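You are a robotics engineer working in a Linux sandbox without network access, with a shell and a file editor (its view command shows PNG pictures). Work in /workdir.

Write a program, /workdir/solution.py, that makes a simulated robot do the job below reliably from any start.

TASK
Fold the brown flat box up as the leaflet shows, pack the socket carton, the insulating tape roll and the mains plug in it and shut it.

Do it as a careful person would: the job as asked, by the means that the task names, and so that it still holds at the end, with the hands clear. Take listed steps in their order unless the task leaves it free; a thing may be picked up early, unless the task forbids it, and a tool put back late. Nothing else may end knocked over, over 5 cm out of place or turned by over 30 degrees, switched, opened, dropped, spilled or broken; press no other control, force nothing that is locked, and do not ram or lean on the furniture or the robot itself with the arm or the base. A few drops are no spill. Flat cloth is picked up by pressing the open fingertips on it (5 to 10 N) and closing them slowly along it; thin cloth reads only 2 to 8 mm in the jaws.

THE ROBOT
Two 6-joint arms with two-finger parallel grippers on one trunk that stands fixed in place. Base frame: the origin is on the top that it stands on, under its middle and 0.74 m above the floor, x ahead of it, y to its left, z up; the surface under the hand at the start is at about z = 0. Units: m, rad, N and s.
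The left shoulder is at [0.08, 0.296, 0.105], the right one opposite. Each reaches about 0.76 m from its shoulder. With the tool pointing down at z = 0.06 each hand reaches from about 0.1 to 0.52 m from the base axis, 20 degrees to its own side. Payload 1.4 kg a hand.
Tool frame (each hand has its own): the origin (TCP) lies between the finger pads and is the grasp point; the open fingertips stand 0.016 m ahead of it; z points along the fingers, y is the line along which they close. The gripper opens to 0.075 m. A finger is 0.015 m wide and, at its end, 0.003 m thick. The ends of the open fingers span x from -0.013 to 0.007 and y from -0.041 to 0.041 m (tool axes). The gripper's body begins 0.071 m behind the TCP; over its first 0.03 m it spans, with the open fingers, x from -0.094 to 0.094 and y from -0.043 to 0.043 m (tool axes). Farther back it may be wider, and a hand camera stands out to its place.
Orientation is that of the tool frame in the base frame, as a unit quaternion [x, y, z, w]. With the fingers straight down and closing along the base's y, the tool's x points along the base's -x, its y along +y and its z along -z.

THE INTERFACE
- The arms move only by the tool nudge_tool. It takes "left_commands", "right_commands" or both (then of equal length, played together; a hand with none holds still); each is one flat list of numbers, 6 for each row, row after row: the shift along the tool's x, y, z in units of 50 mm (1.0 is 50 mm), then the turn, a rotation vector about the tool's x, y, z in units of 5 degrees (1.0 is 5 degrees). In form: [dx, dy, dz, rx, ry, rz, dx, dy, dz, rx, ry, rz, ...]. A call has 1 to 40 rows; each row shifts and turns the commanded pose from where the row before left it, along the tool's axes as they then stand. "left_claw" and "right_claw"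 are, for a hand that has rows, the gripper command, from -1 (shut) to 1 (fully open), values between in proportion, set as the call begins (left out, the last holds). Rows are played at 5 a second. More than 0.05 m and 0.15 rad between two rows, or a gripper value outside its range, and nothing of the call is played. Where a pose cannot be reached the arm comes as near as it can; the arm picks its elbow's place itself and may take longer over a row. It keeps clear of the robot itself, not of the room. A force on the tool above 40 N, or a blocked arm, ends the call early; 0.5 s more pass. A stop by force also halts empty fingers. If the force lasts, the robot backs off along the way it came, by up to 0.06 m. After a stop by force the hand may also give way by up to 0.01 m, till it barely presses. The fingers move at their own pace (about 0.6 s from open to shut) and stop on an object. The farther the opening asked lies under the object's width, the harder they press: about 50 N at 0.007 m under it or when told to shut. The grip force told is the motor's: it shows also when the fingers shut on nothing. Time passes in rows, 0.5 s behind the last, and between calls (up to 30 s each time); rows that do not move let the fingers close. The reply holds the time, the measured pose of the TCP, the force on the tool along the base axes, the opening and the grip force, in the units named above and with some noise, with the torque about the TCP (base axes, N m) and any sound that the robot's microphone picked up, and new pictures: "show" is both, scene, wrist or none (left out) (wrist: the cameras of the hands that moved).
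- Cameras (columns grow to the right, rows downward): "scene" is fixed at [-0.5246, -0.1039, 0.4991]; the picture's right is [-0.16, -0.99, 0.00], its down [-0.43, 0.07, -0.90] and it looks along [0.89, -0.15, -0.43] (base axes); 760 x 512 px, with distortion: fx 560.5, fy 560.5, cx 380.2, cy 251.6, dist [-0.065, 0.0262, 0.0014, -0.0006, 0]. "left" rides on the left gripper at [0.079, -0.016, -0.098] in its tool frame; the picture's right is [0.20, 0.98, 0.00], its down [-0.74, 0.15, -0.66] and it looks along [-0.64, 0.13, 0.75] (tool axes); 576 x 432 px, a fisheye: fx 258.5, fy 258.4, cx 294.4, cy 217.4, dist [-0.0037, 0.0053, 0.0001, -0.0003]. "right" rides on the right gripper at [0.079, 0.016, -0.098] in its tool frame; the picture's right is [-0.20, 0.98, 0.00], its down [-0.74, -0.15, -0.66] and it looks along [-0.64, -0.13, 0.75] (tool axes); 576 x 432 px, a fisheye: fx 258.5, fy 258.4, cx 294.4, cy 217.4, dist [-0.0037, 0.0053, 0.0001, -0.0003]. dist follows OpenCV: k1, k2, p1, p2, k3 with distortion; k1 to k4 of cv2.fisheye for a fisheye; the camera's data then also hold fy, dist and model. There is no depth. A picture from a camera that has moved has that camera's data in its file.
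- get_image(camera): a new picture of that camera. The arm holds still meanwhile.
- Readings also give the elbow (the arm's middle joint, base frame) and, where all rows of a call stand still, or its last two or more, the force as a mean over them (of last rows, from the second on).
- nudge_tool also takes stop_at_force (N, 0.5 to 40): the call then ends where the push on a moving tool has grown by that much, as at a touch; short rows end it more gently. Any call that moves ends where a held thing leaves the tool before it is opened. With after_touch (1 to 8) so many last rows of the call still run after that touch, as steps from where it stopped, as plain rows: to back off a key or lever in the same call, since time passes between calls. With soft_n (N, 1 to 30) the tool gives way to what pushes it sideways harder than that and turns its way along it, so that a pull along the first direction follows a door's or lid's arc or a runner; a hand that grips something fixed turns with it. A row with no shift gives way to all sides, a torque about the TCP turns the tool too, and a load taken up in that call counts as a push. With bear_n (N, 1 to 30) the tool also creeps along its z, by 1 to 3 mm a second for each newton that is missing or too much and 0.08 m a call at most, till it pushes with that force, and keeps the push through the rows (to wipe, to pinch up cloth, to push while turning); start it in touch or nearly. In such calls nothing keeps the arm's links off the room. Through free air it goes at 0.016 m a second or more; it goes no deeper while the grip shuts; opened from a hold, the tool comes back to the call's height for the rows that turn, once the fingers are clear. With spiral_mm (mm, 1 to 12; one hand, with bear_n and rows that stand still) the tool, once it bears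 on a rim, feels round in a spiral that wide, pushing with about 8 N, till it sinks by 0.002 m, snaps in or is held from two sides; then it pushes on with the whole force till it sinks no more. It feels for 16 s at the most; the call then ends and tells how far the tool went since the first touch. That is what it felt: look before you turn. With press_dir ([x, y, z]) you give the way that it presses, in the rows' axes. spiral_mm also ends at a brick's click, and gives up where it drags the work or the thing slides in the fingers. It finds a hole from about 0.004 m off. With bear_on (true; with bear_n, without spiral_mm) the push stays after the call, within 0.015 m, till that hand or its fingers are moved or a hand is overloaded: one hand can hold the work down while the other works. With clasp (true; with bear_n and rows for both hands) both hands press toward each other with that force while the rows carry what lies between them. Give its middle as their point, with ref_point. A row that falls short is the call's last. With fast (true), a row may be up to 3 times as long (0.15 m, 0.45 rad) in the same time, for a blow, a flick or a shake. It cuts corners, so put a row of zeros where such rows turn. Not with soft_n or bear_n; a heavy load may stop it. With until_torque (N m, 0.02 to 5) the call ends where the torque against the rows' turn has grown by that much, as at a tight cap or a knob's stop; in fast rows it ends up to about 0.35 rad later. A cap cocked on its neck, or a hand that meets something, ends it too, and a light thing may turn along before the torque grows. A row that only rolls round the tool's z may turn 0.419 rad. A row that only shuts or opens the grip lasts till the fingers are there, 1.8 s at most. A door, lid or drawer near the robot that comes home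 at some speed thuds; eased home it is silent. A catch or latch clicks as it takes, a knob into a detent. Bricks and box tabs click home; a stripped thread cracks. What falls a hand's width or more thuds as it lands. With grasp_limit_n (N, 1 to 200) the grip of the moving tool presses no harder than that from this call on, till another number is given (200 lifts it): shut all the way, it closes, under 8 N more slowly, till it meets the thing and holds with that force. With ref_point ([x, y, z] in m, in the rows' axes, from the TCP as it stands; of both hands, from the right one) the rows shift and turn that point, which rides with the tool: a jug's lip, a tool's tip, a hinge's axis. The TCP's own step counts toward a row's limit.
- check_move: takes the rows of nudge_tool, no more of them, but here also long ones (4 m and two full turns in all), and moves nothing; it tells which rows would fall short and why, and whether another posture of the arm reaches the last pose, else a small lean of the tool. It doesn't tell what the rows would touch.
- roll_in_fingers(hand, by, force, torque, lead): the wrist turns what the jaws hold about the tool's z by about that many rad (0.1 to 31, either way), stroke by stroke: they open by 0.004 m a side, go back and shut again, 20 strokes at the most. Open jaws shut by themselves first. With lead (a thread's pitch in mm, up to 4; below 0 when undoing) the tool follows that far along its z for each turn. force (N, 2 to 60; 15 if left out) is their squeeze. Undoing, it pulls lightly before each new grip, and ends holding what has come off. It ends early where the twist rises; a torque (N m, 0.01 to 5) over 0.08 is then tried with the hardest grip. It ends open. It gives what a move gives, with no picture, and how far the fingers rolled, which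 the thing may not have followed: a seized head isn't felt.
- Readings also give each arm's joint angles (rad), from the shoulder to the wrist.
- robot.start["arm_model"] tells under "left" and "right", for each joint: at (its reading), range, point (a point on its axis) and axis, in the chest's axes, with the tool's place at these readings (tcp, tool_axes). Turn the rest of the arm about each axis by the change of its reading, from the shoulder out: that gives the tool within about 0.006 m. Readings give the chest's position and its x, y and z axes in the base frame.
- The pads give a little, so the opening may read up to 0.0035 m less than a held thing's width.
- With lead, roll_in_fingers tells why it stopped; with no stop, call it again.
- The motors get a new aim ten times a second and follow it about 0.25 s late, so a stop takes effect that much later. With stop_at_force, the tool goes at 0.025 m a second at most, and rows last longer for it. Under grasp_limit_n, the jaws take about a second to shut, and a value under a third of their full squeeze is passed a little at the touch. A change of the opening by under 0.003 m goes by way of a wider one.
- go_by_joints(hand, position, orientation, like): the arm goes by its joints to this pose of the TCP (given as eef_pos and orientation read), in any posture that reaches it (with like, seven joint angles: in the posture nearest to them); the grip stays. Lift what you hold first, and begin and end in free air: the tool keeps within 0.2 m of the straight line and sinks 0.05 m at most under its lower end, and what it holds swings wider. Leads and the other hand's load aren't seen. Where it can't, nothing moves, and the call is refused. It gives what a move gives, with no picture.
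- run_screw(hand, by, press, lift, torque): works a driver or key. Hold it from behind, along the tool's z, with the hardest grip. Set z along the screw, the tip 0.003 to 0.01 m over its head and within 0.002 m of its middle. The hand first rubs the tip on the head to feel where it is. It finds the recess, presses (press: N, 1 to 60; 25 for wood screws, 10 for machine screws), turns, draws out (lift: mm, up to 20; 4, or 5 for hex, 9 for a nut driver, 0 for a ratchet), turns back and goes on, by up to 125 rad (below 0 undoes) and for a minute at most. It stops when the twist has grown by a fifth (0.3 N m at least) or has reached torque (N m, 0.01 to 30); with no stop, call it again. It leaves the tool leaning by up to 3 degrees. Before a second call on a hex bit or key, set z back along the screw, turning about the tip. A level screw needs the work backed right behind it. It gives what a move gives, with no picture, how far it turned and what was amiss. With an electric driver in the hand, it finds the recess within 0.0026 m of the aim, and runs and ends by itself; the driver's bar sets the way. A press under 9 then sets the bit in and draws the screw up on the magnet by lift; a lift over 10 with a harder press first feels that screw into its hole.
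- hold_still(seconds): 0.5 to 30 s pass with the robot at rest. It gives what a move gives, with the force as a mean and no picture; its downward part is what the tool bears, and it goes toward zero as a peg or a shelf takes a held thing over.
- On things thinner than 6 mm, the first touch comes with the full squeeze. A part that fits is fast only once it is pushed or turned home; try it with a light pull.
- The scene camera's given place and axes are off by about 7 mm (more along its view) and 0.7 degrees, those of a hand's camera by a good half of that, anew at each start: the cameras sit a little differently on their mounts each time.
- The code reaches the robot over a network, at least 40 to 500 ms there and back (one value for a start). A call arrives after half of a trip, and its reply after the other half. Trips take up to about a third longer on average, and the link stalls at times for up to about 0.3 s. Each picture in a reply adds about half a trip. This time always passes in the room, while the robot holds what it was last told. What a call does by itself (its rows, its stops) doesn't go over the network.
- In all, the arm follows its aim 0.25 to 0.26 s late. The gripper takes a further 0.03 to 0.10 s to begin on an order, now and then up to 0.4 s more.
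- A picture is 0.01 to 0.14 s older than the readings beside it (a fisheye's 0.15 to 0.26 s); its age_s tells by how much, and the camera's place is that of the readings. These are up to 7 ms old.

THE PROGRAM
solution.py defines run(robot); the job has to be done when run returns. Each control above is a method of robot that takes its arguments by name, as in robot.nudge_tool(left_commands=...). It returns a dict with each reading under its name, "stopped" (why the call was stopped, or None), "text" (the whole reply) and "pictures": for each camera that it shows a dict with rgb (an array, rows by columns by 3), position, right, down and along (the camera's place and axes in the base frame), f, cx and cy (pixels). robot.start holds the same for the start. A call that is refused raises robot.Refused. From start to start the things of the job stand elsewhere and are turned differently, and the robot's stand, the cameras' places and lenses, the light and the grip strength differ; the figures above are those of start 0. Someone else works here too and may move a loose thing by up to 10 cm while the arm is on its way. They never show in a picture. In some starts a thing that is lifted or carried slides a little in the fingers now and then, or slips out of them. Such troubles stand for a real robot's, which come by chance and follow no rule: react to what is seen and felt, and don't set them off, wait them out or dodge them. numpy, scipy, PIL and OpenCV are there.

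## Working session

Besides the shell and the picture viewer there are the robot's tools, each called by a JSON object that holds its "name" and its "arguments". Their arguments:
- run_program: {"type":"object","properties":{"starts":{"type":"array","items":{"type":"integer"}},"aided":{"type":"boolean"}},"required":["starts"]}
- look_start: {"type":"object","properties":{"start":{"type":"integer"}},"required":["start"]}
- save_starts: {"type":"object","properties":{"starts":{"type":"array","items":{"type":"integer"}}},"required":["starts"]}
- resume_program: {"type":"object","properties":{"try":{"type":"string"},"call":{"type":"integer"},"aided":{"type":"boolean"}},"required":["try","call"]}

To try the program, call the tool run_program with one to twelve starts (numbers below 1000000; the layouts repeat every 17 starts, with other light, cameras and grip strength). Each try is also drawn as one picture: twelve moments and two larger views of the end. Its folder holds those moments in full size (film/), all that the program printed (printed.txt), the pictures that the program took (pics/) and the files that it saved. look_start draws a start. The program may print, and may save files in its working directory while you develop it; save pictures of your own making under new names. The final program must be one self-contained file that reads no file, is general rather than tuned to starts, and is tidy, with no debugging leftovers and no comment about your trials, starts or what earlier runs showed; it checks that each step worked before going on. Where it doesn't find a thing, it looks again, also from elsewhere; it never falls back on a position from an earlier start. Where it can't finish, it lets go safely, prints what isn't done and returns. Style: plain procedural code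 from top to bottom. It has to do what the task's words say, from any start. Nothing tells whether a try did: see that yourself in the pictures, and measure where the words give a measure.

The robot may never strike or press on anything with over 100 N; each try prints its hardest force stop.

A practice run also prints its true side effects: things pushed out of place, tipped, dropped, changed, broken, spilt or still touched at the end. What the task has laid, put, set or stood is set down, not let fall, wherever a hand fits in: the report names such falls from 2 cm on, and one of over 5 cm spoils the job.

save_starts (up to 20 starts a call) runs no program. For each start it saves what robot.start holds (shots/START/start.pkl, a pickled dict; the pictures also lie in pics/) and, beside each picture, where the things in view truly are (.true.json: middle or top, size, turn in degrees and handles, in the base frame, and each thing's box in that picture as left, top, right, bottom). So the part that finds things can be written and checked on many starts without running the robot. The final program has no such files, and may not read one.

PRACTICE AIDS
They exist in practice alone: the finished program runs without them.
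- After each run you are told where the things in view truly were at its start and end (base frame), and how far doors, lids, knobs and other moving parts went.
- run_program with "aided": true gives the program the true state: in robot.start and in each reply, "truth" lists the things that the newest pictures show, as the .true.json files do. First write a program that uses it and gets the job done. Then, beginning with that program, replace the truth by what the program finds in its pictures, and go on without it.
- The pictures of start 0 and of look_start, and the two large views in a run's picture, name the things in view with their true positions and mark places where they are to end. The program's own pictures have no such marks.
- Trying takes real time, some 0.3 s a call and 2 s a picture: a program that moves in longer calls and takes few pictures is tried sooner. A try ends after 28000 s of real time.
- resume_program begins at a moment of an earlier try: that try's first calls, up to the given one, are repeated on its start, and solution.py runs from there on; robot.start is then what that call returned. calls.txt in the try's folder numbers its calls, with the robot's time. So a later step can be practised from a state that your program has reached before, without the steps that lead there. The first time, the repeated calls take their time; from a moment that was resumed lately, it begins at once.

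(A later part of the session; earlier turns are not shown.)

{"name": "run_program", "arguments": {"starts": [8,9,10,11], "aided": true}}

```text
start 8: the program ran to its end; ended at 825 s after 327 calls; force stops 0; side effects: none; picture: runs/073_start8/film.png
truly, at the start (base frame, m): brown flat box middle [0.198, -0.221, 0.002], turned 85.0 degrees; brown flat box inside top [0.196, -0.221, 0.003], turned 85.0 degrees; insulating tape roll middle [0.13, 0.139, 0.009], turned 46.0 degrees; mains plug middle [0.203, -0.016, 0.01], turned -123.0 degrees; brown flat box inner wall middle [0.333, -0.233, 0.002], turned to 0.0 degrees (shut 90.0, open 0.0); brown flat box wall top middle [0.308, -0.231, 0.002], turned to -0.0 degrees (shut 90.0, open 0.0); brown flat box left front ear middle [0.274, -0.342, 0.002], turned to -0.0 degrees (shut 90.0, open 0.0); brown flat box front wall middle [0.282, -0.229, 0.002], turned to -0.0 degrees (shut 90.0, open 0.0); brown flat box right front ear middle [0.294, -0.115, 0.002], turned to -0.0 degrees (shut 90.0, open 0.0); brown flat box left side middle [0.188, -0.335, 0.002], turned to 0.0 degrees (shut 90.0, open 0.0); brown flat box right side middle [0.208, -0.108, 0.002], turned to 0.0 degrees (shut 90.0, open 0.0); brown flat box left back ear middle [0.105, -0.327, 0.002], turned to 0.0 degrees (shut 90.0, open 0.0); brown flat box back wall middle [0.114, -0.214, 0.002], turned to -0.0 degrees (shut 90.0, open 0.0); brown flat box right back ear middle [0.125, -0.1, 0.002], turned to 0.0 degrees (shut 90.0, open 0.0); brown flat box lid middle [0.035, -0.207, 0.002], turned to -0.0 degrees (shut 90.0, open 0.0); brown flat box left lid wing middle [0.023, -0.31, 0.002], turned to 0.0 degrees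 (shut 90.0, open 0.0)
truly, at the end (base frame, m): brown flat box middle [0.326, -0.062, 0.002], turned 14.0 degrees; socket carton middle [0.142, -0.53, 0.013], turned -156.0 degrees; brown flat box inside top [0.326, -0.06, 0.003], turned 14.0 degrees; insulating tape roll middle [0.221, 0.338, 0.009], turned 109.0 degrees; mains plug middle [0.316, 0.334, 0.01], turned -41.0 degrees; brown flat box inner wall middle [0.345, -0.138, 0.059], turned to 53.2 degrees (shut 90.0, open 0.0); brown flat box wall top middle [0.348, -0.151, 0.039], turned to 28.8 degrees (shut 90.0, open 0.0); brown flat box left front ear middle [0.278, -0.135, 0.026], turned to 86.8 degrees (shut 90.0, open 0.0); brown flat box front wall middle [0.344, -0.136, 0.019], turned to 49.2 degrees (shut 90.0, open 0.0); brown flat box left side middle [0.236, -0.084, 0.024], turned to 85.6 degrees (shut 90.0, open 0.0); brown flat box right front ear middle [0.404, -0.105, 0.027], turned to 85.2 degrees (shut 90.0, open 0.0); brown flat box lid flap middle [0.27, 0.169, 0.011], turned to 0.1 degrees (shut 90.0, open 0.0); brown flat box right lid wing middle [0.388, 0.124, 0.008], turned to 0.2 degrees (shut 90.0, open 0.0); brown flat box lid middle [0.288, 0.097, 0.007], turned to -0.6 degrees (shut 90.0, open 0.0); brown flat box left back ear middle [0.247, -0.022, 0.026], turned to 91.4 degrees (shut 90.0, open 0.0); brown flat box right side middle [0.417, -0.04, 0.024], turned to 84.5 degrees (shut 90.0, open 0.0)
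truly, parts that move: brown flat box inner wall turns from 90 (shut) to 0 (open) degrees: 0 at the start, -0.5 to 91.1 on the way, 53.2 at the end; brown flat box wall top turns from 90 (shut) to 0 (open) degrees: -0 at the start, -0 to 87.7 on the way, 28.8 at the end; brown flat box left front ear turns from 90 (shut) to 0 (open) degrees: -0 at the start, -19.5 to 146.7 on the way, 86.8 at the end; brown flat box front wall turns from 90 (shut) to 0 (open) degrees: -0 at the start, -0.2 to 90.5 on the way, 49.2 at the end; brown flat box right front ear turns from 90 (shut) to 0 (open) degrees: -0 at the start, -14.1 to 144.3 on the way, 85.2 at the end; brown flat box left side turns from 90 (shut) to 0 (open) degrees: 0 at the start, 0 to 143 on the way, 85.6 at the end; brown flat box right side turns from 90 (shut) to 0 (open) degrees: 0 at the start, 0 to 141.2 on the way, 84.5 at the end; brown flat box left back ear turns from 90 (shut) to 0 (open) degrees: 0 at the start, -19.5 to 154.8 on the way, 91.4 at the end
Not done: locking the front wall; raising the back wall; folding the right wing; folding the left wing; folding the flap; turning the box for packing; packing the three things; shutting the box

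start 9: the program ran to its end; ended at 935 s after 412 calls; force stops 0; side effects: none; picture: runs/073_start9/film.png
truly, at the start (base frame, m): brown flat box middle [0.188, 0.106, 0.002], turned 110.0 degrees; socket carton middle [0.336, -0.192, 0.013], turned -35.0 degrees; brown flat box inside top [0.187, 0.106, 0.003], turned 110.0 degrees; insulating tape roll middle [0.214, 0.384, 0.009], turned -9.0 degrees; mains plug middle [0.295, 0.343, 0.01], turned 151.0 degrees; brown flat box inner wall middle [0.315, 0.153, 0.002], turned to 0.0 degrees (shut 90.0, open 0.0); brown flat box right front ear middle [0.23, 0.243, 0.002], turned to -0.0 degrees (shut 90.0, open 0.0); brown flat box wall top middle [0.291, 0.144, 0.002], turned to -0.0 degrees (shut 90.0, open 0.0); brown flat box front wall middle [0.267, 0.135, 0.002], turned to -0.0 degrees (shut 90.0, open 0.0); brown flat box right side middle [0.148, 0.213, 0.002], turned to 0.0 degrees (shut 90.0, open 0.0); brown flat box left front ear middle [0.309, 0.029, 0.002], turned to -0.0 degrees (shut 90.0, open 0.0); brown flat box left side middle [0.228, -0.001, 0.002], turned to 0.0 degrees (shut 90.0, open 0.0); brown flat box right back ear middle [0.07, 0.184, 0.002], turned to 0.0 degrees (shut 90.0, open 0.0); brown flat box back wall middle [0.109, 0.077, 0.002], turned to -0.0 degrees (shut 90.0, open 0.0); brown flat box left back ear middle [0.149, -0.03, 0.002], turned to 0.0 degrees (shut 90.0, open 0.0); brown flat box left lid wing middle [0.068, -0.049, 0.002], turned to 0.0 degrees (shut 90.0, open 0.0)
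truly, at the end (base frame, m): brown flat box middle [0.291, -0.125, 0.002], turned 14.0 degrees; socket carton middle [0.215, -0.335, 0.013], turned 39.0 degrees; brown flat box inside top [0.29, -0.124, 0.003], turned 14.0 degrees; insulating tape roll middle [0.214, 0.384, 0.009], turned -9.0 degrees; mains plug middle [0.295, 0.343, 0.01], turned 151.0 degrees; brown flat box wall top middle [0.313, -0.212, 0.04], turned to 37.6 degrees (shut 90.0, open 0.0); brown flat box inner wall middle [0.307, -0.192, 0.051], turned to 71.2 degrees (shut 90.0, open 0.0); brown flat box front wall middle [0.309, -0.199, 0.019], turned to 51.6 degrees (shut 90.0, open 0.0); brown flat box left front ear middle [0.243, -0.2, 0.025], turned to 85.0 degrees (shut 90.0, open 0.0); brown flat box right front ear middle [0.368, -0.168, 0.026], turned to 85.3 degrees (shut 90.0, open 0.0); brown flat box left side middle [0.201, -0.148, 0.024], turned to 87.2 degrees (shut 90.0, open 0.0); brown flat box right side middle [0.381, -0.103, 0.024], turned to 86.0 degrees (shut 90.0, open 0.0); brown flat box left back ear middle [0.212, -0.086, 0.025], turned to 91.5 degrees (shut 90.0, open 0.0); brown flat box right back ear middle [0.342, -0.053, 0.026], turned to 91.6 degrees (shut 90.0, open 0.0); brown flat box lid flap middle [0.233, 0.105, 0.002], turned to 0.1 degrees (shut 90.0, open 0.0); brown flat box back wall middle [0.27, -0.044, 0.002], turned to 0.0 degrees (shut 90.0, open 0.0)
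truly, parts that move: brown flat box inner wall turns from 90 (shut) to 0 (open) degrees: 0 at the start, -0.1 to 120.2 on the way, 71.2 at the end; brown flat box right front ear turns from 90 (shut) to 0 (open) degrees: -0 at the start, -20.9 to 144.3 on the way, 85.3 at the end; brown flat box wall top turns from 90 (shut) to 0 (open) degrees: -0 at the start, -0 to 70.8 on the way, 37.6 at the end; brown flat box front wall turns from 90 (shut) to 0 (open) degrees: -0 at the start, -0.2 to 90.8 on the way, 51.6 at the end; brown flat box right side turns from 90 (shut) to 0 (open) degrees: 0 at the start, 0 to 143.5 on the way, 86 at the end; brown flat box left front ear turns from 90 (shut) to 0 (open) degrees: -0 at the start, -26.6 to 143.1 on the way, 85 at the end; brown flat box left side turns from 90 (shut) to 0 (open) degrees: 0 at the start, 0 to 145.6 on the way, 87.2 at the end; brown flat box right back ear turns from 90 (shut) to 0 (open) degrees: 0 at the start, -20.9 to 155.7 on the way, 91.6 at the end
Not done: locking the front wall; raising the back wall; folding the right wing; folding the left wing; folding the flap; turning the box for packing; packing the three things; shutting the box

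start 10: the program ran to its end; ended at 1419 s after 836 calls; force stops 0; side effects: none; picture: runs/073_start10/film.png
truly, at the start (base frame, m): brown flat box middle [0.28, -0.146, 0.002], turned 73.0 degrees; socket carton middle [0.315, -0.39, 0.013], turned 136.0 degrees; brown flat box inside top [0.279, -0.145, 0.003], turned 73.0 degrees; insulating tape roll middle [0.329, 0.203, 0.009], turned -172.0 degrees; mains plug middle [0.335, 0.109, 0.01], turned 15.0 degrees; brown flat box left front ear middle [0.329, -0.281, 0.002], turned to -0.0 degrees (shut 90.0, open 0.0); brown flat box inner wall middle [0.41, -0.186, 0.002], turned to -0.0 degrees (shut 90.0, open 0.0); brown flat box wall top middle [0.385, -0.179, 0.002], turned to -0.0 degrees (shut 90.0, open 0.0); brown flat box front wall middle [0.361, -0.171, 0.002], turned to -0.0 degrees (shut 90.0, open 0.0); brown flat box left side middle [0.246, -0.255, 0.002], turned to 0.0 degrees (shut 90.0, open 0.0); brown flat box right front ear middle [0.397, -0.063, 0.002], turned to -0.0 degrees (shut 90.0, open 0.0); brown flat box left back ear middle [0.166, -0.23, 0.002], turned to 0.0 degrees (shut 90.0, open 0.0); brown flat box back wall middle [0.2, -0.121, 0.002], turned to -0.0 degrees (shut 90.0, open 0.0); brown flat box right side middle [0.314, -0.037, 0.002], turned to 0.0 degrees (shut 90.0, open 0.0); brown flat box left lid wing middle [0.091, -0.195, 0.002], turned to 0.0 degrees (shut 90.0, open 0.0); brown flat box right back ear middle [0.235, -0.012, 0.002], turned to 0.0 degrees (shut 90.0, open 0.0)
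truly, at the end (base frame, m): brown flat box middle [0.262, 0.002, 0.002], turned 89.0 degrees; socket carton middle [0.315, -0.39, 0.013], turned 136.0 degrees; brown flat box inside top [0.261, 0.002, 0.003], turned 89.0 degrees; insulating tape roll middle [0.208, 0.338, 0.009], turned 178.0 degrees; mains plug middle [0.208, -0.326, 0.01], turned 40.0 degrees; brown flat box right side middle [0.264, 0.116, 0.002], turned to 0.2 degrees (shut 90.0, open 0.0); brown flat box left side middle [0.261, -0.113, 0.002], turned to 0.2 degrees (shut 90.0, open 0.0); brown flat box left front ear middle [0.347, -0.114, 0.002], turned to 0.0 degrees (shut 90.0, open 0.0); brown flat box right front ear middle [0.351, 0.114, 0.002], turned to 0.2 degrees (shut 90.0, open 0.0); brown flat box right back ear middle [0.18, 0.117, 0.002], turned to 0.2 degrees (shut 90.0, open 0.0); brown flat box left back ear middle [0.177, -0.111, 0.002], turned to 0.2 degrees (shut 90.0, open 0.0); brown flat box right lid wing middle [0.098, 0.108, 0.002], turned to 0.1 degrees (shut 90.0, open 0.0); brown flat box left lid wing middle [0.095, -0.099, 0.002], turned to 0.1 degrees (shut 90.0, open 0.0); brown flat box front wall middle [0.347, 0.0, 0.002], turned to 0.2 degrees (shut 90.0, open 0.0); brown flat box wall top middle [0.373, 0.0, 0.002], turned to -0.0 degrees (shut 90.0, open 0.0); brown flat box back wall middle [0.178, 0.003, 0.002], turned to 0.0 degrees (shut 90.0, open 0.0)
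truly, parts that move: brown flat box left front ear turns from 90 (shut) to 0 (open) degrees: -0 at the start, -0 to -0 on the way, 0 at the end; brown flat box inner wall turns from 90 (shut) to 0 (open) degrees: -0 at the start, -0 to -0 on the way, -0 at the end; brown flat box wall top turns from 90 (shut) to 0 (open) degrees: -0 at the start, -0 to -0 on the way, -0 at the end; brown flat box front wall turns from 90 (shut) to 0 (open) degrees: -0 at the start, -0 to 0.2 on the way, 0.2 at the end; brown flat box left side turns from 90 (shut) to 0 (open) degrees: 0 at the start, 0 to 0.2 on the way, 0.2 at the end; brown flat box right front ear turns from 90 (shut) to 0 (open) degrees: -0 at the start, -0 to 0.2 on the way, 0.2 at the end; brown flat box left back ear turns from 90 (shut) to 0 (open) degrees: 0 at the start, 0 to 0.2 on the way, 0.2 at the end; brown flat box back wall turns from 90 (shut) to 0 (open) degrees: -0 at the start, -0 to 0.1 on the way, 0 at the end
Trouble: the things could not be set aside
Not done: laying the flat box between the arms; folding the right side; folding the left side; folding the ears; turning the box; creasing the front wall; locking the front wall; raising the back wall; folding the right wing; folding the left wing; folding the flap; turning the box for packing; packing the three things; shutting the box

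start 11: the program ran to its end; ended at 817 s after 433 calls; force stops 0; side effects: none; picture: runs/073_start11/film.png
truly, at the start (base frame, m): brown flat box middle [0.273, 0.204, 0.002], turned 95.0 degrees; socket carton middle [0.267, -0.154, 0.013], turned -86.0 degrees; brown flat box inside top [0.271, 0.204, 0.003], turned 95.0 degrees; insulating tape roll middle [0.148, 0.473, 0.009], turned -174.0 degrees; mains plug middle [0.256, 0.397, 0.01], turned -21.0 degrees; brown flat box right front ear middle [0.35, 0.325, 0.002], turned to -0.0 degrees (shut 90.0, open 0.0); brown flat box inner wall middle [0.408, 0.215, 0.002], turned to -0.0 degrees (shut 90.0, open 0.0); brown flat box wall top middle [0.383, 0.213, 0.002], turned to -0.0 degrees (shut 90.0, open 0.0); brown flat box front wall middle [0.357, 0.211, 0.002], turned to -0.0 degrees (shut 90.0, open 0.0); brown flat box right side middle [0.263, 0.318, 0.002], turned to 0.0 degrees (shut 90.0, open 0.0); brown flat box left front ear middle [0.369, 0.097, 0.002], turned to -0.0 degrees (shut 90.0, open 0.0); brown flat box back wall middle [0.189, 0.197, 0.002], turned to -0.0 degrees (shut 90.0, open 0.0); brown flat box left side middle [0.282, 0.09, 0.002], turned to 0.0 degrees (shut 90.0, open 0.0); brown flat box left back ear middle [0.199, 0.083, 0.002], turned to 0.0 degrees (shut 90.0, open 0.0); brown flat box lid middle [0.11, 0.19, 0.002], turned to -0.0 degrees (shut 90.0, open 0.0); brown flat box left lid wing middle [0.116, 0.087, 0.002], turned to 0.0 degrees (shut 90.0, open 0.0)
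truly, at the end (base frame, m): brown flat box middle [0.312, -0.126, 0.002], turned 15.0 degrees; socket carton middle [0.22, -0.337, 0.013], turned -140.0 degrees; brown flat box inside top [0.311, -0.124, 0.003], turned 15.0 degrees; insulating tape roll middle [0.148, 0.473, 0.009], turned -174.0 degrees; mains plug middle [0.256, 0.397, 0.01], turned -21.0 degrees; brown flat box wall top middle [0.335, -0.212, 0.04], turned to 42.7 degrees (shut 90.0, open 0.0); brown flat box inner wall middle [0.329, -0.192, 0.051], turned to 66.5 degrees (shut 90.0, open 0.0); brown flat box left front ear middle [0.265, -0.202, 0.026], turned to 83.4 degrees (shut 90.0, open 0.0); brown flat box front wall middle [0.331, -0.199, 0.019], turned to 51.7 degrees (shut 90.0, open 0.0); brown flat box right front ear middle [0.39, -0.168, 0.026], turned to 84.1 degrees (shut 90.0, open 0.0); brown flat box left side middle [0.222, -0.15, 0.024], turned to 85.1 degrees (shut 90.0, open 0.0); brown flat box left back ear middle [0.232, -0.089, 0.026], turned to 94.4 degrees (shut 90.0, open 0.0); brown flat box right side middle [0.402, -0.102, 0.024], turned to 86.0 degrees (shut 90.0, open 0.0); brown flat box lid flap middle [0.251, 0.104, 0.002], turned to 0.1 degrees (shut 90.0, open 0.0); brown flat box right back ear middle [0.363, -0.053, 0.026], turned to 92.0 degrees (shut 90.0, open 0.0); brown flat box back wall middle [0.29, -0.045, 0.002], turned to 0.0 degrees (shut 90.0, open 0.0)
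truly, parts that move: brown flat box right front ear turns from 90 (shut) to 0 (open) degrees: -0 at the start, -21.4 to 142.2 on the way, 84.1 at the end; brown flat box inner wall turns from 90 (shut) to 0 (open) degrees: -0 at the start, -1.6 to 112.5 on the way, 66.5 at the end; brown flat box wall top turns from 90 (shut) to 0 (open) degrees: -0 at the start, -0 to 77.8 on the way, 42.7 at the end; brown flat box front wall turns from 90 (shut) to 0 (open) degrees: -0 at the start, -0.2 to 90.8 on the way, 51.7 at the end; brown flat box right side turns from 90 (shut) to 0 (open) degrees: 0 at the start, 0 to 143.7 on the way, 86 at the end; brown flat box left front ear turns from 90 (shut) to 0 (open) degrees: -0 at the start, -17.4 to 141.1 on the way, 83.4 at the end; brown flat box back wall turns from 90 (shut) to 0 (open) degrees: -0 at the start, -0.3 to 1.1 on the way, 0 at the end; brown flat box left side turns from 90 (shut) to 0 (open) degrees: 0 at the start, 0 to 142.2 on the way, 85.1 at the end
Not done: locking the front wall; raising the back wall; folding the right wing; folding the left wing; folding the flap; turning the box for packing; packing the three things; shutting the box
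```

```bash
cd /workdir; for s in 8 9 11; do echo "== $s"; ./sec 073_start$s 'crease_front|lock_front\\([01]' 128 | grep -v "^   ~" | grep -vE " (push|under|slid|back) " | head -48; done
```

```text
== 8
MARK crease_front(0,) 193 t 504.8
198 lift r[-11 -129 56.4] F[-0 -7 -1] o33.9 | wt=35 iw=16 off [1. 3. 0.] 
202 lift r[-9 -126 53.6] F[5 -7 -6] o34.3 | wt=42 iw=13 off [1. 3. 0.] 
207 pinch r[-5 -127 18.7] F[2 -1 0] o2.2 | wt=32 iw=10 off [1. 3. 0.] 
208 72 l[-14 -80 -1.8] F[-4 5 22] o0.0 r[-4 -121 22.4] F[-1 -0 13] o2.2 | wt=30 iw=40  
214 (26, 30) r[-5 -128 20.1] F[6 1 10] o2.2 | fw=-0 iw=31  
215 (28, 58) r[-4 -117 25.3] F[3 2 13] o2.2 | wt=29 iw=56  
216 (42, 46) r[-4 -109 26.8] F[1 -9 4] o2.2 | wt=34 iw=53  
217 (65, 48) r[-5 -98 26.2] F[-1 -9 3] o2.2 | wt=51 iw=61  
218 (92, 48) r[-7 -87 21.4] F[1 -8 3] o2.2 | wt=82 iw=57  
223 41 l[-14 36 -6.2] F[-3 7 24] o0.0 r[-6 -89 56.2] F[-5 -5 -4] o2.2 | fw=37 wt=48 iw=26  
226 creased l[-13 35 -6.0] F[-3 7 23] o0.0 r[-13 -92 84.9] F[3 -1 -2] o23.9 | fw=15 iw=32  
231 fit [ 291.3 -126.2   16.7] err [ 1.  -1.5  0.5] fw=15(15) wt=32(49) iw=56(32)
MARK lock_front(0,) 231 t 597.9
   ! 232 [('right hand out of reach, approached as far as the arm can', 'row 10 (row 10: joint 4 at its end (1 is at the shoulde
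236 in r[-2 -82 23.1] F[3 -2 -0] o61.8 |   
237 90 r[3 -40 57.3] F[3 -7 -1] o62.1 | fw=31 bw=14 off [ 0.  3. -1.] tilt 13
238 18 r[5 -50 33.5] F[9 -8 1] o42.7 | fw=40 wt=17 iw=86 off [ 0.  3. -1.] tilt 12
239 3 r[4 -61 19.1] F[1 -5 1] o42.6 | Lf=94 fw=47 wt=30 bw=9  tilt 9
240 roll r[4 -61 16.0] F[3 -4 3] o42.5 | Lf=98 Rf=90 fw=51  tilt 8
241 roll r[4 -62 15.9] F[3 -3 4] o42.5 |   tilt 7
242 roll r[4 -62 15.9] F[3 -1 1] o42.5 | bw=8  tilt 7
243 roll r[4 -63 16.0] F[2 -0 0] o42.5 |   tilt 7
244 roll r[4 -63 16.0] F[2 -1 -1] o42.5 |   tilt 7
251 fit [ 296.6 -121.4   15.9] err [ 4.3 -6.7  0.7] fw=39(26) wt=75(29) iw=4(51)
MARK lock_front(1,) 251 t 639.6
   ! 252 [('right hand out of reach, approached as far as the arm can', 'row 11 (row 11: joint 4 at its end (1 is at the shoulde
256 in r[-1 -79 39.1] F[2 -1 0] o61.5 | Lf=87 Rf=85 fw=26 iw=51 bw=2 off [-1.  8. -1.] tilt 2
257 90 r[2 -33 60.1] F[1 -3 -0] o61.9 | fw=31 bw=15 off [-1. 10. -1.] tilt 15
258 18 r[2 -42 35.3] F[9 -6 0] o42.5 | fw=42 wt=14 iw=88 bw=13 off [-1. 10. -1.] tilt 13
259 3 r[2 -55 18.2] F[3 -2 2] o42.2 | Lf=92 Rf=87 fw=46 wt=29 iw=90 bw=9 off [-1.  9. -1.] tilt 9
260 roll r[2 -55 16.7] F[2 -4 4] o42.2 | Lf=95 Rf=90 fw=49 off [-1.  9. -1.] tilt 8
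261 roll r[2 -55 16.6] F[4 -1 4] o42.2 |  off [-1.  9. -1.] tilt 8
262 roll r[2 -56 16.5] F[1 0 1] o42.2 |  off [-1.  9. -1.] tilt 8
263 roll r[3 -57 16.5] F[4 1 1] o42.2 |  off [-1.  9. -1.] tilt 8
264 roll r[3 -57 16.5] F[4 0 0] o42.2 |  off [-1.  9. -1.] tilt 8
271 fit [ 304.8 -109.9   15. ] err [  2.6 -10.2   0.8] fw=43(26) wt=57(28) iw=26(52)
== 9
MARK crease_front(0,) 182 t 455.9
187 lift r[-11 -129 57.7] F[1 -8 1] o33.9 | wt=35 iw=18  
191 lift r[-10 -126 50.6] F[-4 4 -4] o34.3 | wt=38 iw=15  
196 pinch r[-6 -127 17.9] F[1 -2 0] o2.1 | wt=28 iw=13  
197 72 l[-14 -77 -1.4] F[-4 5 21] o0.0 r[-4 -122 21.7] F[-5 -1 14] o2.2 | iw=44  
203 (26, 30) r[-6 -129 18.9] F[0 4 9] o1.9 | fw=-0 iw=34  
204 (28, 58) r[-6 -118 24.3] F[0 2 13] o1.9 | wt=26 iw=60  
205 (42, 46) r[-7 -111 25.5] F[-3 -9 5] o2.0 | wt=29  
206 (65, 48) r[-7 -100 24.8] F[-2 -9 2] o2.0 | wt=42 iw=71  
207 (92, 48) r[-9 -90 23.5] F[0 -9 2] o2.0 | fw=4 wt=65  
212 41 l[-17 40 -5.8] F[-2 7 23] o0.0 r[-7 -92 55.2] F[-7 -7 -3] o2.0 | fw=37 wt=41 iw=34  
215 creased l[-17 39 -5.7] F[-1 9 24] o0.0 r[-18 -91 83.5] F[-5 -4 -3] o24.2 | fw=16 wt=39 iw=39  
220 fit [ 290.  -127.5   15.8] err [-1.7 -2.2 -0. ] fw=18(16) wt=25(39) iw=53(39)
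MARK lock_front(0,) 220 t 545.5
   ! 221 [('right hand out of reach, approached as far as the arm can', 'row 11 (row 11: joint 4 at its end (1 is at the shoulde
225 in r[-1 -82 26.3] F[-3 0 -1] o61.7 |   
226 90 r[2 -38 59.7] F[3 -6 1] o61.8 | Lf=92 Rf=90 fw=89  
227 18 r[2 -42 40.0] F[4 -5 2] o38.0 | Ls=83 Lf=96 Rf=94 fw=91 wt=50 iw=50  
228 3 r[-0 -59 22.1] F[-0 -4 4] o42.5 | Lf=85 Rf=86 fw=63 wt=24 iw=90  
229 roll r[0 -60 21.3] F[2 -2 6] o42.2 | Ls=86  
230 roll r[0 -60 21.2] F[3 -1 7] o42.2 |   
231 roll r[0 -61 21.5] F[0 -1 4] o42.2 |   
232 roll r[1 -61 21.5] F[2 -1 3] o42.2 | iw=92 off [3. 1. 0.] 
233 roll r[1 -61 21.5] F[2 1 3] o42.2 |  off [3. 1. 0.] 
240 fit [ 291.5 -123.1   15.4] err [-0.1 -1.9 -0.4] fw=49(48) wt=43(30) iw=40(53)
MARK lock_front(1,) 240 t 586.1
   ! 241 [('right hand out of reach, approached as far as the arm can', 'row 11 (row 11: joint 4 at its end (1 is at the shoulde
245 in r[0 -75 46.3] F[3 -4 1] o62.3 | fw=48 wt=30 iw=53  
246 90 r[1 -37 62.8] F[5 -9 2] o62.8 | Lf=92 Rf=92 fw=91  tilt 1
247 18 r[2 -43 38.4] F[-2 -6 1] o37.8 | wt=44 iw=61  
248 3 r[-1 -46 22.6] F[2 0 2] o35.1 | Lf=89 Rf=89 fw=87 wt=55 iw=81  
249 roll r[-3 -50 16.7] F[4 -2 4] o24.3 | Ls=87 Lf=92 Rf=92 fw=91 wt=63 iw=93  
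   ! 250 [('stopped', 'stopped in row 3 (right hand): the held thing left the tool; the commanded pose is now the measured one')
250 roll r[-4 -54 16.4] F[6 2 0] o21.5 | Lf=90 Rf=89 fw=88 iw=98  
251 roll r[-4 -53 16.6] F[8 -0 1] o14.1 | Rs=88 wt=65 iw=106 off [0. 4. 0.] 
252 roll r[-3 -56 16.5] F[2 0 -0] o8.2 | fw=90 iw=114 off [0. 4. 0.] 
253 roll r[-3 -56 16.5] F[1 0 -0] o8.2 |  off [0. 4. 0.] 
256 soft 18 r[-1 -56 21.5] F[2 1 0] o8.6 | wt=60 iw=120 off [3. 3. 0.] tilt 1
257 milk r[-3 -57 17.1] F[1 -2 23] o8.6 |  off [3. 3. 0.] 
261 soft 35 r[-2 -55 21.4] F[0 -1 0] o8.8 |  off [3. 4. 0.] tilt 1
262 milk r[-4 -58 16.0] F[4 -0 28] o8.7 | wt=62 iw=117 off [2. 4. 0.] 
266 soft 21 r[22 -57 23.3] F[-1 1 0] o8.5 | wt=59 iw=120 off [24.  8.  1.] tilt 1
267 milk r[20 -59 17.8] F[4 1 29] o8.5 |  off [24.  8.  1.] 
271 soft 35 r[-26 -57 23.3] F[3 -0 0] o8.7 | wt=61 iw=118 off [-17.  -4.  -2.] tilt 1
272 milk r[-31 -58 16.6] F[3 0 27] o8.6 |  off [-20.  -4.  -2.] 
284 fit [ 271.8 -128.6   14.4] err [ 0.1 -2.1  0.5] fw=55(52) wt=48(38) iw=54(71)
== 11
MARK crease_front(0,) 191 t 400.6
196 lift r[-7 -124 59.9] F[2 -2 -3] o33.9 | wt=8 iw=-2  
200 lift r[-6 -126 48.6] F[7 -8 -7] o34.1 | wt=39 iw=12  
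205 pinch r[-2 -127 17.4] F[-0 0 0] o2.1 | wt=30 iw=11  
206 72 l[-14 -79 -0.6] F[-3 5 23] o0.1 r[-2 -121 21.5] F[-2 -1 16] o2.3 | wt=27 iw=43  
212 (26, 30) r[-5 -129 18.5] F[5 2 10] o2.3 | fw=-0 wt=20 iw=35  
213 (28, 58) r[-4 -118 23.6] F[1 3 14] o2.3 | wt=25 iw=60  
214 (42, 46) r[-3 -110 25.1] F[-1 -9 5] o2.0 | wt=30 iw=57  
215 (65, 48) r[-4 -100 24.2] F[-1 -10 3] o2.0 | wt=42 iw=71  
216 (92, 48) r[-5 -91 21.0] F[1 -9 3] o2.0 | wt=66 iw=73  
221 41 l[-14 37 -5.5] F[-2 8 24] o0.1 r[-4 -92 55.0] F[3 -2 -1] o2.0 | fw=37 iw=34  
224 creased l[-14 36 -5.4] F[-2 7 24] o0.1 r[-11 -93 80.4] F[0 -1 -2] o24.0 | fw=15 wt=38 iw=40  
229 fit [ 289.1 -128.    16.1] err [-1.6 -2.8  0.1] fw=17(15) wt=31(38) iw=50(40)
MARK lock_front(0,) 229 t 476.9
   ! 230 [('right hand out of reach, approached as far as the arm can', 'row 11 (row 11: joint 4 at its end (1 is at the shoulde
234 in r[-0 -83 26.4] F[4 -3 0] o61.8 |   
235 90 r[3 -38 58.5] F[2 -5 1] o62.0 | Rs=84 Lf=91 Rf=89 fw=87  
236 18 r[3 -41 39.3] F[2 -3 2] o37.9 | Ls=83 Lf=96 Rf=94 fw=91 wt=49 iw=52  
237 3 r[-0 -45 23.7] F[1 -0 5] o34.7 | Ls=87 Rs=87 Lf=90 Rf=90 fw=88 wt=67 iw=67  
238 roll r[-2 -48 17.6] F[0 -1 3] o32.3 | wt=74 iw=72  
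239 roll r[-2 -52 16.5] F[2 0 4] o21.0 | Ls=88 wt=78 iw=82  
240 roll r[-2 -54 16.6] F[1 -1 1] o16.2 | Rs=89 fw=90 iw=89  
241 roll r[-2 -58 17.2] F[2 0 -0] o8.2 | wt=68 iw=112  
242 roll r[-2 -58 17.2] F[1 -1 -0] o8.2 |   
245 soft 8 r[-3 -58 19.2] F[1 -1 0] o9.3 |  off [ 3.  1. -0.] 
246 milk r[-5 -60 2.4] F[3 1 10] o9.3 | wt=74 iw=106 off [ 3.  1. -0.] 
250 soft 15 r[-1 -58 22.8] F[-2 -2 0] o9.1 |  off [ 3.  1. -0.] 
251 milk r[-3 -59 15.3] F[5 0 27] o9.2 | wt=76 iw=104 off [ 3.  1. -0.] 
255 soft 34 r[25 -59 24.2] F[-3 -1 -0] o9.0 | wt=74 iw=106 off [ 4.  1. -0.] 
256 milk r[22 -60 19.0] F[4 -0 29] o9.0 |  off [ 4.  1. -0.] 
260 soft 16 r[7 -59 25.8] F[5 -3 -0] o8.8 | wt=70 iw=110 off [ 3. -1. -1.] 
261 milk r[2 -60 13.5] F[5 -1 21] o9.4 | wt=76 iw=105 off [ 3. -1. -1.] 
269 fit [ 293.7 -126.5   15.5] err [ 1.  -1.3  0.5] fw=91(90) wt=78(74) iw=98(104)
MARK lock_front(1,) 269 t 542.2
272 in r[-0 -51 62.4] F[3 -2 1] o61.6 |   
273 90 r[0 -37 63.9] F[2 -5 3] o61.9 | wt=74  
274 18 r[1 -43 36.9] F[6 -4 2] o37.9 |   
275 3 r[-6 -49 18.0] F[-6 -3 -0] o34.9 |   
276 roll r[-6 -51 13.1] F[-2 -1 0] o29.1 |   
277 roll r[-6 -53 13.0] F[-1 0 1] o22.8 |   
278 roll r[-5 -58 14.1] F[0 1 -1] o16.0 | wt=72 iw=106  
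279 roll r[-5 -59 14.3] F[2 1 -0] o8.7 | iw=108  
280 roll r[-5 -59 14.3] F[1 1 -1] o8.7 |   
283 soft 9 r[-4 -59 17.6] F[2 0 -0] o9.0 | wt=71  tilt 1
284 milk r[-6 -59 1.8] F[-2 -1 11] o9.4 | wt=74 iw=106  
288 soft 15 r[0 -59 22.8] F[1 -0 1] o9.1 |   
289 milk r[-3 -60 13.9] F[5 1 27] o8.7 | wt=76  
293 soft 34 r[22 -59 24.6] F[0 -0 0] o8.6 | wt=73  
```

```bash
cd /workdir; for s in 9 11; do ./sec 073_start$s 'fold_side|fold_ears' 150 | grep -v "^   ~"; done; ./sec 073_start10 'prepare' 110 | grep -vE "^calib|^survey" | awk 'NR<42 || /MARK|PRINT|drag|gauge/' | head -70
```

```text
MARK fold_side(1, 0) 109 t 193.1
114 push l[129 -0 19.6] F[10 -0 -1] o34.2 |   
115 lift l[112 -1 54.9] F[7 -2 1] o34.0 | Rs=53  
117 top l[56 -1 32.9] F[10 4 11] o33.6 | Rs=140 Rf=-10 Rb=-10  
124 fit [255.6   2.8  91.8] err [0.9 0.5 0. ] Rs=84(86)
MARK fold_side(-1, 0) 124 t 257.5
129 push r[-128 3 18.9] F[-15 -1 2] o34.6 | Rs=86 Rf=-8 Rb=-8  
130 lift r[-109 2 55.7] F[-1 6 1] o34.1 | Ls=55  
132 top r[-54 1 33.7] F[-7 -1 11] o33.7 | Ls=141 Lf=-12 Lb=-12  
139 fit [255.6   2.1  91.8] err [ 0.9 -1.1  0. ] Ls=87(87)
MARK fold_ears(0,) 139 t 318.2
144 ear l[67 -28 8.6] F[1 2 -0] o0.0 r[-34 92 1.5] F[-3 2 20] o0.1 | Ls=87 Rs=80 Rf=144  
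   ? left [81. 99. 10.] unreachable 1.30 -0.40 2.59 0.52 1.53 -1.06
   ? left [64. 91. 10.] unreachable 1.33 -0.32 2.56 0.47 1.60 -1.04
151 ear l[70 24 11.0] F[1 -0 -1] o0.0 r[-32 -90 3.4] F[-2 3 20] o0.1 | Rs=82 Rf=85 Rb=156  
158 ear l[37 94 2.8] F[3 1 20] o0.0 r[-64 -30 7.8] F[-0 0 -0] o0.1 | Ls=81 Lf=143 Rb=93  
   ? right [-64.  91.  10.] unreachable 1.29 -0.33 2.57 0.47 1.55 -1.14
165 ear l[33 -90 3.5] F[3 1 20] o0.0 r[-67 25 10.5] F[-2 1 -1] o0.1 | Lf=85 Lb=156  
171 fit [256.    2.1  91.8] err [ 1.2 -1.1  0. ] Rf=90(85) Rb=90(93) Lf=86(85) Lb=92(93) Ls=86(82) Rs=84(82)
MARK fold_side(1, 0) 119 t 164.3
124 push l[128 1 20.2] F[9 -2 5] o34.1 |   
125 lift l[111 0 54.9] F[8 -4 -0] o33.8 | Rs=52  
127 top l[58 -1 31.4] F[8 3 11] o33.6 | Rs=140 Rf=-9 Rb=-9  
134 fit [259.8   7.5  90.1] err [ 1.  -0.2  0.1] Rs=86(86)
MARK fold_side(-1, 0) 134 t 224.1
139 push r[-128 -1 18.2] F[-10 -1 4] o34.1 | Rs=86  
140 lift r[-110 -2 55.4] F[-5 -0 1] o34.0 | Ls=54  
142 top r[-61 -1 27.9] F[-10 2 12] o33.9 | Ls=139 Lf=-8 Lb=-8  
149 fit [260.2   8.2  90.1] err [ 0.3 -0.5  0.1] Ls=84(85)
MARK fold_ears(0,) 149 t 279.1
154 ear l[66 -31 9.5] F[1 0 0] o0.0 r[-34 90 1.7] F[-4 1 19] o0.0 | Ls=85 Rs=80 Lf=-6? Rf=142 Lb=-6  
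161 ear l[68 23 11.2] F[0 1 1] o0.0 r[-33 -91 2.8] F[-1 2 19] o0.0 | Rs=82 Rf=84 Rb=156  
168 ear l[35 92 2.2] F[2 1 20] o0.0 r[-65 -31 7.3] F[-1 1 0] o0.0 | Ls=81 Lf=141 Rb=92  
   ? right [-64.  91.  10.] unreachable 1.29 -0.29 2.54 0.45 1.57 -1.10
175 ear l[34 -91 3.9] F[0 2 19] o0.0 r[-70 21 8.6] F[1 1 1] o0.0 | Lf=83 Lb=160  
181 fit [260.5   7.8  90. ] err [ 0.7 -0.9  0. ] Rf=90(84) Rb=90(92) Lf=86(83) Lb=92(95) Ls=83(81) Rs=83(82)
MARK prepare(0,) 0 t 0.0
blank [ 270. -150.   72.] 0.97 [ 280. -146.   73.]
blank [ 270. -150.   72.] 0.97 [ 280. -146.   73.]
gauge [11.4 -2.7 -0.6]
  item 47 socket carton [ 329. -390.   34.] 1.16 err [   5.     3.1 -101.4]
  item 48 tape roll [340. 201.  11.] 0.56 err [  -3.9    1.3 -176.4]
  item 49 mains plug [341. 104.  20.] 1.00 err [-8.  -1.7  5.6]
  item 52 tape roll [337. 202.  38.] 0.54 err [  -6.9    2.3 -149.4]
carry tape roll left [337. 202.   4.] [ 0.  0. -1.] [220. 338.   4.] 57
  held 55.1
   ~ 55 insulating tape roll [0.328, 0.201, 0.009] -> [0.215, 0.335, 0.044] 
   ~ 57 insulating tape roll [0.21, 0.338, 0.044] -> [0.208, 0.338, 0.009] 
57 put l[443 218 4.9] F[0 -1 3] o55.1 |   
  item 61 tape roll [216.  338.5  11. ] 0.59 err [  -8.3    2.5 -166.4]
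  item 65 mains plug [343. 106.  13.] 0.84 err [-6.   0.3 -1.4]
carry mains plug right [344.4 106.3   6.8] [ 0.4  0.1 -0.9] [ 221.1 -337.1    6.8] 36
   ! 66 [('right hand out of reach, approached as far as the arm can', 'row 4 (row 4: the arm would meet the o
  held 0.0
  item 71 mains plug [343.  106.5  14. ] 0.83 err [-6.   0.8 -0.4]
  item 77 mains plug [343.5 106.5  14. ] 0.83 err [-5.5  0.8 -0.4]
carry mains plug right [344.9 106.8   6.8] [ 0.4  0.1 -0.9] [ 221.1 -337.1    6.8] 36
   ! 78 [('right hand out of reach, approached as far as the arm can', 'row 4 (row 4: the arm would meet the o
  held 0.0
  item 83 mains plug [342.5 107.   14. ] 0.88 err [-6.5  1.3 -0.4]
  item 89 mains plug [343. 106.  16.] 0.85 err [-6.   0.3  1.6]
carry mains plug right [344.3 106.4   6.8] [ 0.4  0.1 -0.9] [ 221.1 -337.1    6.8] 36
   ! 90 [('right hand out of reach, approached as far as the arm can', 'row 5 (row 5: the arm would meet the o
  held 0.2
  item 95 mains plug [343.  106.5  13. ] 0.87 err [-6.   0.8 -1.4]
  item 101 mains plug [342.5 106.5  14. ] 0.85 err [-6.5  0.8 -0.4]
carry mains plug right [343.9 106.8   6.8] [ 0.4  0.1 -0.9] [ 221.1 -337.1    6.8] 36
   ! 102 [('right hand out of reach, approached as far as the arm can', 'row 4 (row 4: the arm would meet the 
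  held 0.0
  item 107 mains plug [343. 106.  12.] 0.84 err [-6.   0.3 -2.4]
  item 113 mains plug [343. 107.  14.] 0.83 err [-6.   1.3 -0.4]
carry mains plug right [344.4 107.3   6.8] [ 0.4  0.1 -0.9] [ 221.1 -337.1    6.8] 36
   ! 114 [('right hand out of reach, approached as far as the arm can', 'row 4 (row 4: the arm would meet the 
  held 0.1
  item 119 mains plug [343.5 107.   17. ] 0.86 err [-5.5  1.3  2.6]
  item 125 mains plug [343.  106.5  15. ] 0.85 err [-6.   0.8  0.6]
carry mains plug right [344.4 106.9   6.8] [ 0.4  0.1 -0.9] [ 221.1 -337.1    6.8] 36
PRINT Trouble: the things could not be set aside
MARK prepare(1,) 226 t 356.1
gauge [12.1 -2.7 -0.6]
drag [-52.6 185.9  22.1]
drag [ 18.8 -18.8   0. ]
gauge [11.6 -1.6  0.3]
MARK prepare(2,) 501 t 787.2
gauge [12.1 -2.   0.2]
drag [-32.6   1.3  -0.2]
drag [18.8  0.   0. ]
gauge [12.1 -1.4 -0.2]
MARK prepare(3,) 610 t 970.4
gauge [12.7 -1.8 -0.3]
drag [-33.4   1.    0.4]
drag [18.8  0.   0. ]
gauge [12.2 -1.   0.2]
MARK prepare(4,) 719 t 1164.8
gauge [12.7 -1.4  0.1]
drag [-33.3   0.4  -0.1]
drag [18.8  0.   0. ]
gauge [12.2 -1.6  0.1]
PRINT Not done: laying the flat box between the arms; folding the right side; folding the left side; folding t
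MARK end 836 t 1419.0
```

```bash
cd /workdir; ./sec 073_start10 'prepare\\([01]' 250 | grep -E "^calib|^survey|^blank|gauge|drag" | head -24; sed -n '1,/^def rest_pose/p' src/40_blank.py; grep -h gauge runs/073_start{8,9,11}/log.txt runs/062*/log.txt | tr '\n' ' '
```

```text
blank [ 270. -150.   72.] 0.97 [ 280. -146.   73.]
blank [ 270. -150.   72.] 0.97 [ 280. -146.   73.]
survey 19 views llllllllrrrrrrrrslr
calib [1.4 2.3 1.5 2.4 1.1 2.  2.1 2.5 1.4 1.3 3.7 1.2 1.8 2.2 1.3 0.9 0.9 2.6 1. ] [[ 291.4 -148.8   72.4]]
calib [1.4 2.2 1.5 2.4 1.1 2.  2.2 2.5 1.4 1.3 3.7 1.2 1.8 2.2 1.4 0.9 0.9 2.6 1. ] [[ 291.4 -148.7   72.4]]
gauge [11.4 -2.7 -0.6]
blank [ 290. -150.   72.] 0.97 [ 291.4 -148.7   72.4]
blank [ 290. -150.   72.] 0.97 [ 291.4 -148.7   72.4]
survey 20 views llllllllrrrrrrrrslrlllllllllrrrrrrrrslr
calib [ 1.4  2.3  1.5  2.1  1.3  2.   2.4  2.5  1.8  1.3  3.7  1.2  1.8  2.3  1.7  0.9 10.9  2.6  0.9  1.4  2.7  1.7  2.6  1.5  2.3  1.3  2.3  2.6  1.6  1.   3.8  1.9  1.7  1.9  3.2  1.1 10.9  2.6  0.9] [[ 291.9 -148.4   72.5]
calib [1.4 2.3 1.5 2.2 1.3 2.  2.3 2.5 1.8 1.4 3.7 1.2 1.8 2.3 1.7 0.9 2.6 0.8 1.4 2.7 1.6 2.7 1.5 2.3 1.3 2.2 2.6 1.6 1.1 3.7 1.9 1.8 1.9 3.2 1.1 2.7 0.9] [[ 292.2 -148.6   72.4]
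gauge [12.1 -2.7 -0.6]
drag [-52.6 185.9  22.1]
blank [235.  15.  90.] 0.93 [258.9  16.7  88.4]
drag [ 18.8 -18.8   0. ]
blank [255.   0.  90.] 0.94 [277.7  -1.5  89.4]
blank [255.   0.  90.] 0.94 [277.7  -1.5  89.4]
blank [255.   0.  90.] 0.94 [277.7  -1.5  89.4]
survey 20 views llllllllrrrrrrrrlrlllllllllrrrrrrrrlrllllllllrrrrrrrrrslr
calib [1.4 2.6 1.6 2.2 1.3 2.  2.5 2.3 1.5 0.9 3.9 1.3 2.1 2.2 1.7 1.3 2.6 1.  1.5 3.  1.8 2.6 1.2 2.3 1.4 2.4 2.4 1.3 0.9 4.  2.  2.1 1.8 3.7 1.1 2.6 1.1 2.3 1.3 1.3 2.1 2.5 2.1 1.9 1.8 1.  2.1 1.2 1.9
calib [1.4 2.6 1.6 2.2 1.3 2.  2.5 2.3 1.4 0.9 3.9 1.3 2.1 2.2 1.6 1.3 2.6 1.  1.5 3.  1.7 2.6 1.2 2.3 1.4 2.4 2.4 1.3 0.9 3.9 2.  2.2 1.8 3.7 1.2 2.6 1.1 2.3 1.3 1.3 2.1 2.5 2.1 1.9 1.8 1.  2.1 1.2 1.9
gauge [11.6 -1.6  0.3]
# ---------------------------------------------------------------- the flat blank

HALF_OUTLINE = [(0, -156), (34, -156), (34, -159), (68, -159), (68, -156), (87, -156), (89.5, -113.5),
                (89.5, -106.5), (91.5, -106.5), (91.5, -58.5), (94.5, -58.5), (94.5, -115.7), (125, -115.7),
                (135.5, -96), (135.5, -58.5), (137, -58.5), (137, 58.5), (135.3, 58.5), (135.1, 93), (125, 112.2),
                (94.5, 112.2), (94.5, 58.5), (91.5, 58.5), (91.5, 106.6), (87.5, 106.6), (87.5, 113), (100.5, 120),
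                (113, 133), (124.4, 155), (124.4, 200.5), (87.5, 215), (87.5, 220), (83, 220), (71, 258), (0, 258)]
OUTLINE = np.array([(x, y, 3) for x, y in HALF_OUTLINE] + [(-x, y, 3) for x, y in HALF_OUTLINE[-2:0:-1]])


def edge_points(corners, gap):
    """Points along a closed polygon, and the direction of the edge at each."""
    points, directions = [], []
    for a, b in zip(corners, np.roll(corners, -1, axis=0)):
        for distance in np.arange(3, norm(b - a) - 2, gap):
            points.append(a + distance * unit(b - a))
            directions.append(unit(b - a))
    return np.array(points), np.array(directions)


def find_footprint(views, shapes, yaws):
    """The x, y and yaw at which these shapes best cover card colour on the table, and the share that agrees."""
    plans = [sample(view["card"], plan_pixels(view, 3)) * np.maximum(steepness(view) - 0.35, 0)**2 for view in views]
    evidence, radius = np.sign(sum(plans)).astype(np.float32), 58
    best, place = -2, None
    for yaw in yaws:
        footprint = np.zeros((2 * radius + 1,) * 2, np.float32)
        for shape in shapes:
            cv2.fillPoly(footprint, [np.round(apply(turn(Z, yaw), shape)[:, 1::-1] / CELL + radius).astype(np.int32)], 1)
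        _, score, _, (column, row) = cv2.minMaxLoc(cv2.filter2D(evidence, -1, footprint / footprint.sum()))
        if score > best:
            best, place = score, np.r_[PLAN[row, column, :2], wrap(yaw)]
    return place, best


def match_outline(view, points, directions, window):
    """For points on the card's rim, the nearby pixel where card gives way to green."""
    pixels = project(view, points)
    along = unit(project(view, points + directions) - pixels)
    normals = np.c_[-along[:, 1], along[:, 0]]
    offsets = np.arange(-window - 3, window + 3.01, 0.5)
    rgb = sample(view["rgb"], pixels[:, None] + normals[:, None] * offsets[:, None])
    drop = rgb[:, 5:-7, 0] - rgb[:, 7:-5, 0]
    rim = drop * is_card(rgb[:, :-12]) * is_green(rgb[:, 12:])
    i, k = np.arange(len(points)), np.clip(np.argmax(rim, axis=1), 1, drop.shape[1] - 2)
    before, peak, after = drop[i, k - 1], drop[i, k], drop[i, k + 1]
    offset = offsets[k + 6] + np.clip(0.25 * (before - after) / np.minimum(before - 2 * peak + after, -1e-3), -1, 1)
    return rim[i, k] > 8, pixels + normals * offset[:, None], normals


def sight_blank(view, place):
    """The camera's pose in the flat blank's frame, with its covariance; None if the outline is not seen."""
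    points, directions = edge_points(OUTLINE, 4)
    guess = inv(on_table(*place)) @ view["pose"]
    change = np.zeros(6)
    for window in (40, 25, 12, 6, 3, 2.5) if view["fisheye"] else (12, 6, 3, 2):
        seen, pixels, normals = match_outline(dict(view, pose=guess @ from_vector(change)), points, directions, window)
        if seen.sum() < 50:
            return None

        def misfit(v):
            gaps = project(dict(view, pose=guess @ from_vector(v)), points[seen]) - pixels[seen]
            return np.r_[np.sum(gaps * normals[seen], axis=1), v[:3] * window / 60]

        fit = least_squares(misfit, change, loss="cauchy", f_scale=window / 6, x_scale=[3, 3, 3, 1, 1, 1])
        change = fit.x
    if np.median(np.abs(fit.fun)) > 0.6:
        return None
    return guess @ from_vector(change), inv(fit.jac.T @ fit.jac)


def unpack_errors(v):
    """The errors of the arms and cameras, from numbers in units of their usual size."""
    errors = {"scene": {"mount": v[36:42] * [7, 7, 12, 0.7, 0.7, 0.7]}}
    for hand, part in zip(HANDS, v[:36].reshape(2, 3, 6)):
        errors[hand] = {"joints": part[0] * [0.015, 0.015, 0.015, 0.04, 0.04, 0.04],
                        "base": part[1] * [3, 3, 3, 0.5, 0.5, 0.5], "mount": part[2] * [3, 3, 3, 0.3, 0.3, 0.3]}
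    return errors


def calibrate(sightings, places):
    """Fit the errors of the arms and cameras, and the blank's places, to all sightings of the blank."""
    def blanks(v):
        return np.array(places) + v[42:].reshape(-1, 3) * [50, 50, 10]

    def misfit(v):
        errors, frames = unpack_errors(v), [on_table(*place) for place in blanks(v)]
        gaps = [v]
        for view, index, pose, covariance in sightings:
            slack = np.diag([0.3, 0.3, 0.3, 0.01, 0.01, 0.01]) * (view["name"] in HANDS)
            gap = to_vector(inv(frames[index] @ pose) @ camera_pose(view, errors))
            gap = np.linalg.solve(np.linalg.cholesky(covariance / 2 + slack), gap)
            gaps.append(gap / np.sqrt(1 + norm(gap) / 8))
        return np.concatenate(gaps)

    v = np.zeros(42 + 3 * len(places))
    for _ in range(2):
        v = least_squares(misfit, v, x_scale=30, max_nfev=6).x
        gaps = norm(misfit(v)[len(v):].reshape(-1, 6), axis=1)
        DEBUG("calib", np.round(gaps, 1), np.round(blanks(v), 1))
        sightings[:] = [sighting for sighting, gap in zip(sightings, gaps) if gap < 6]
    state["errors"] = unpack_errors(v)
    return list(blanks(v))


def rest_pose(hand):
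gauge [ 0.7 -3.4 -0.2] gauge [-0.1 -1.9  0.2] gauge [0.6 0.1 1.1] gauge [ 2.8 -0.8  0.8] gauge [ 0.6  1.8 -0. ] gauge [ 1.8  0.7 -0.1] gauge [-0.6  1.1  0.1] gauge [-1.1  1.7  0.3] gauge [-0.9  0.1  0.7] gauge [3.4 5.5 0.6] gauge [0.8 5.9 1.8] gauge [-2.   4.1  0.8] gauge [-2.7  6.2  1.5] gauge [-2.   3.9  0.8] gauge [-3.4  6.2  1.9] gauge [10.3 -2.3  0.2] gauge [10.4 -2.6 -0.2] 
```

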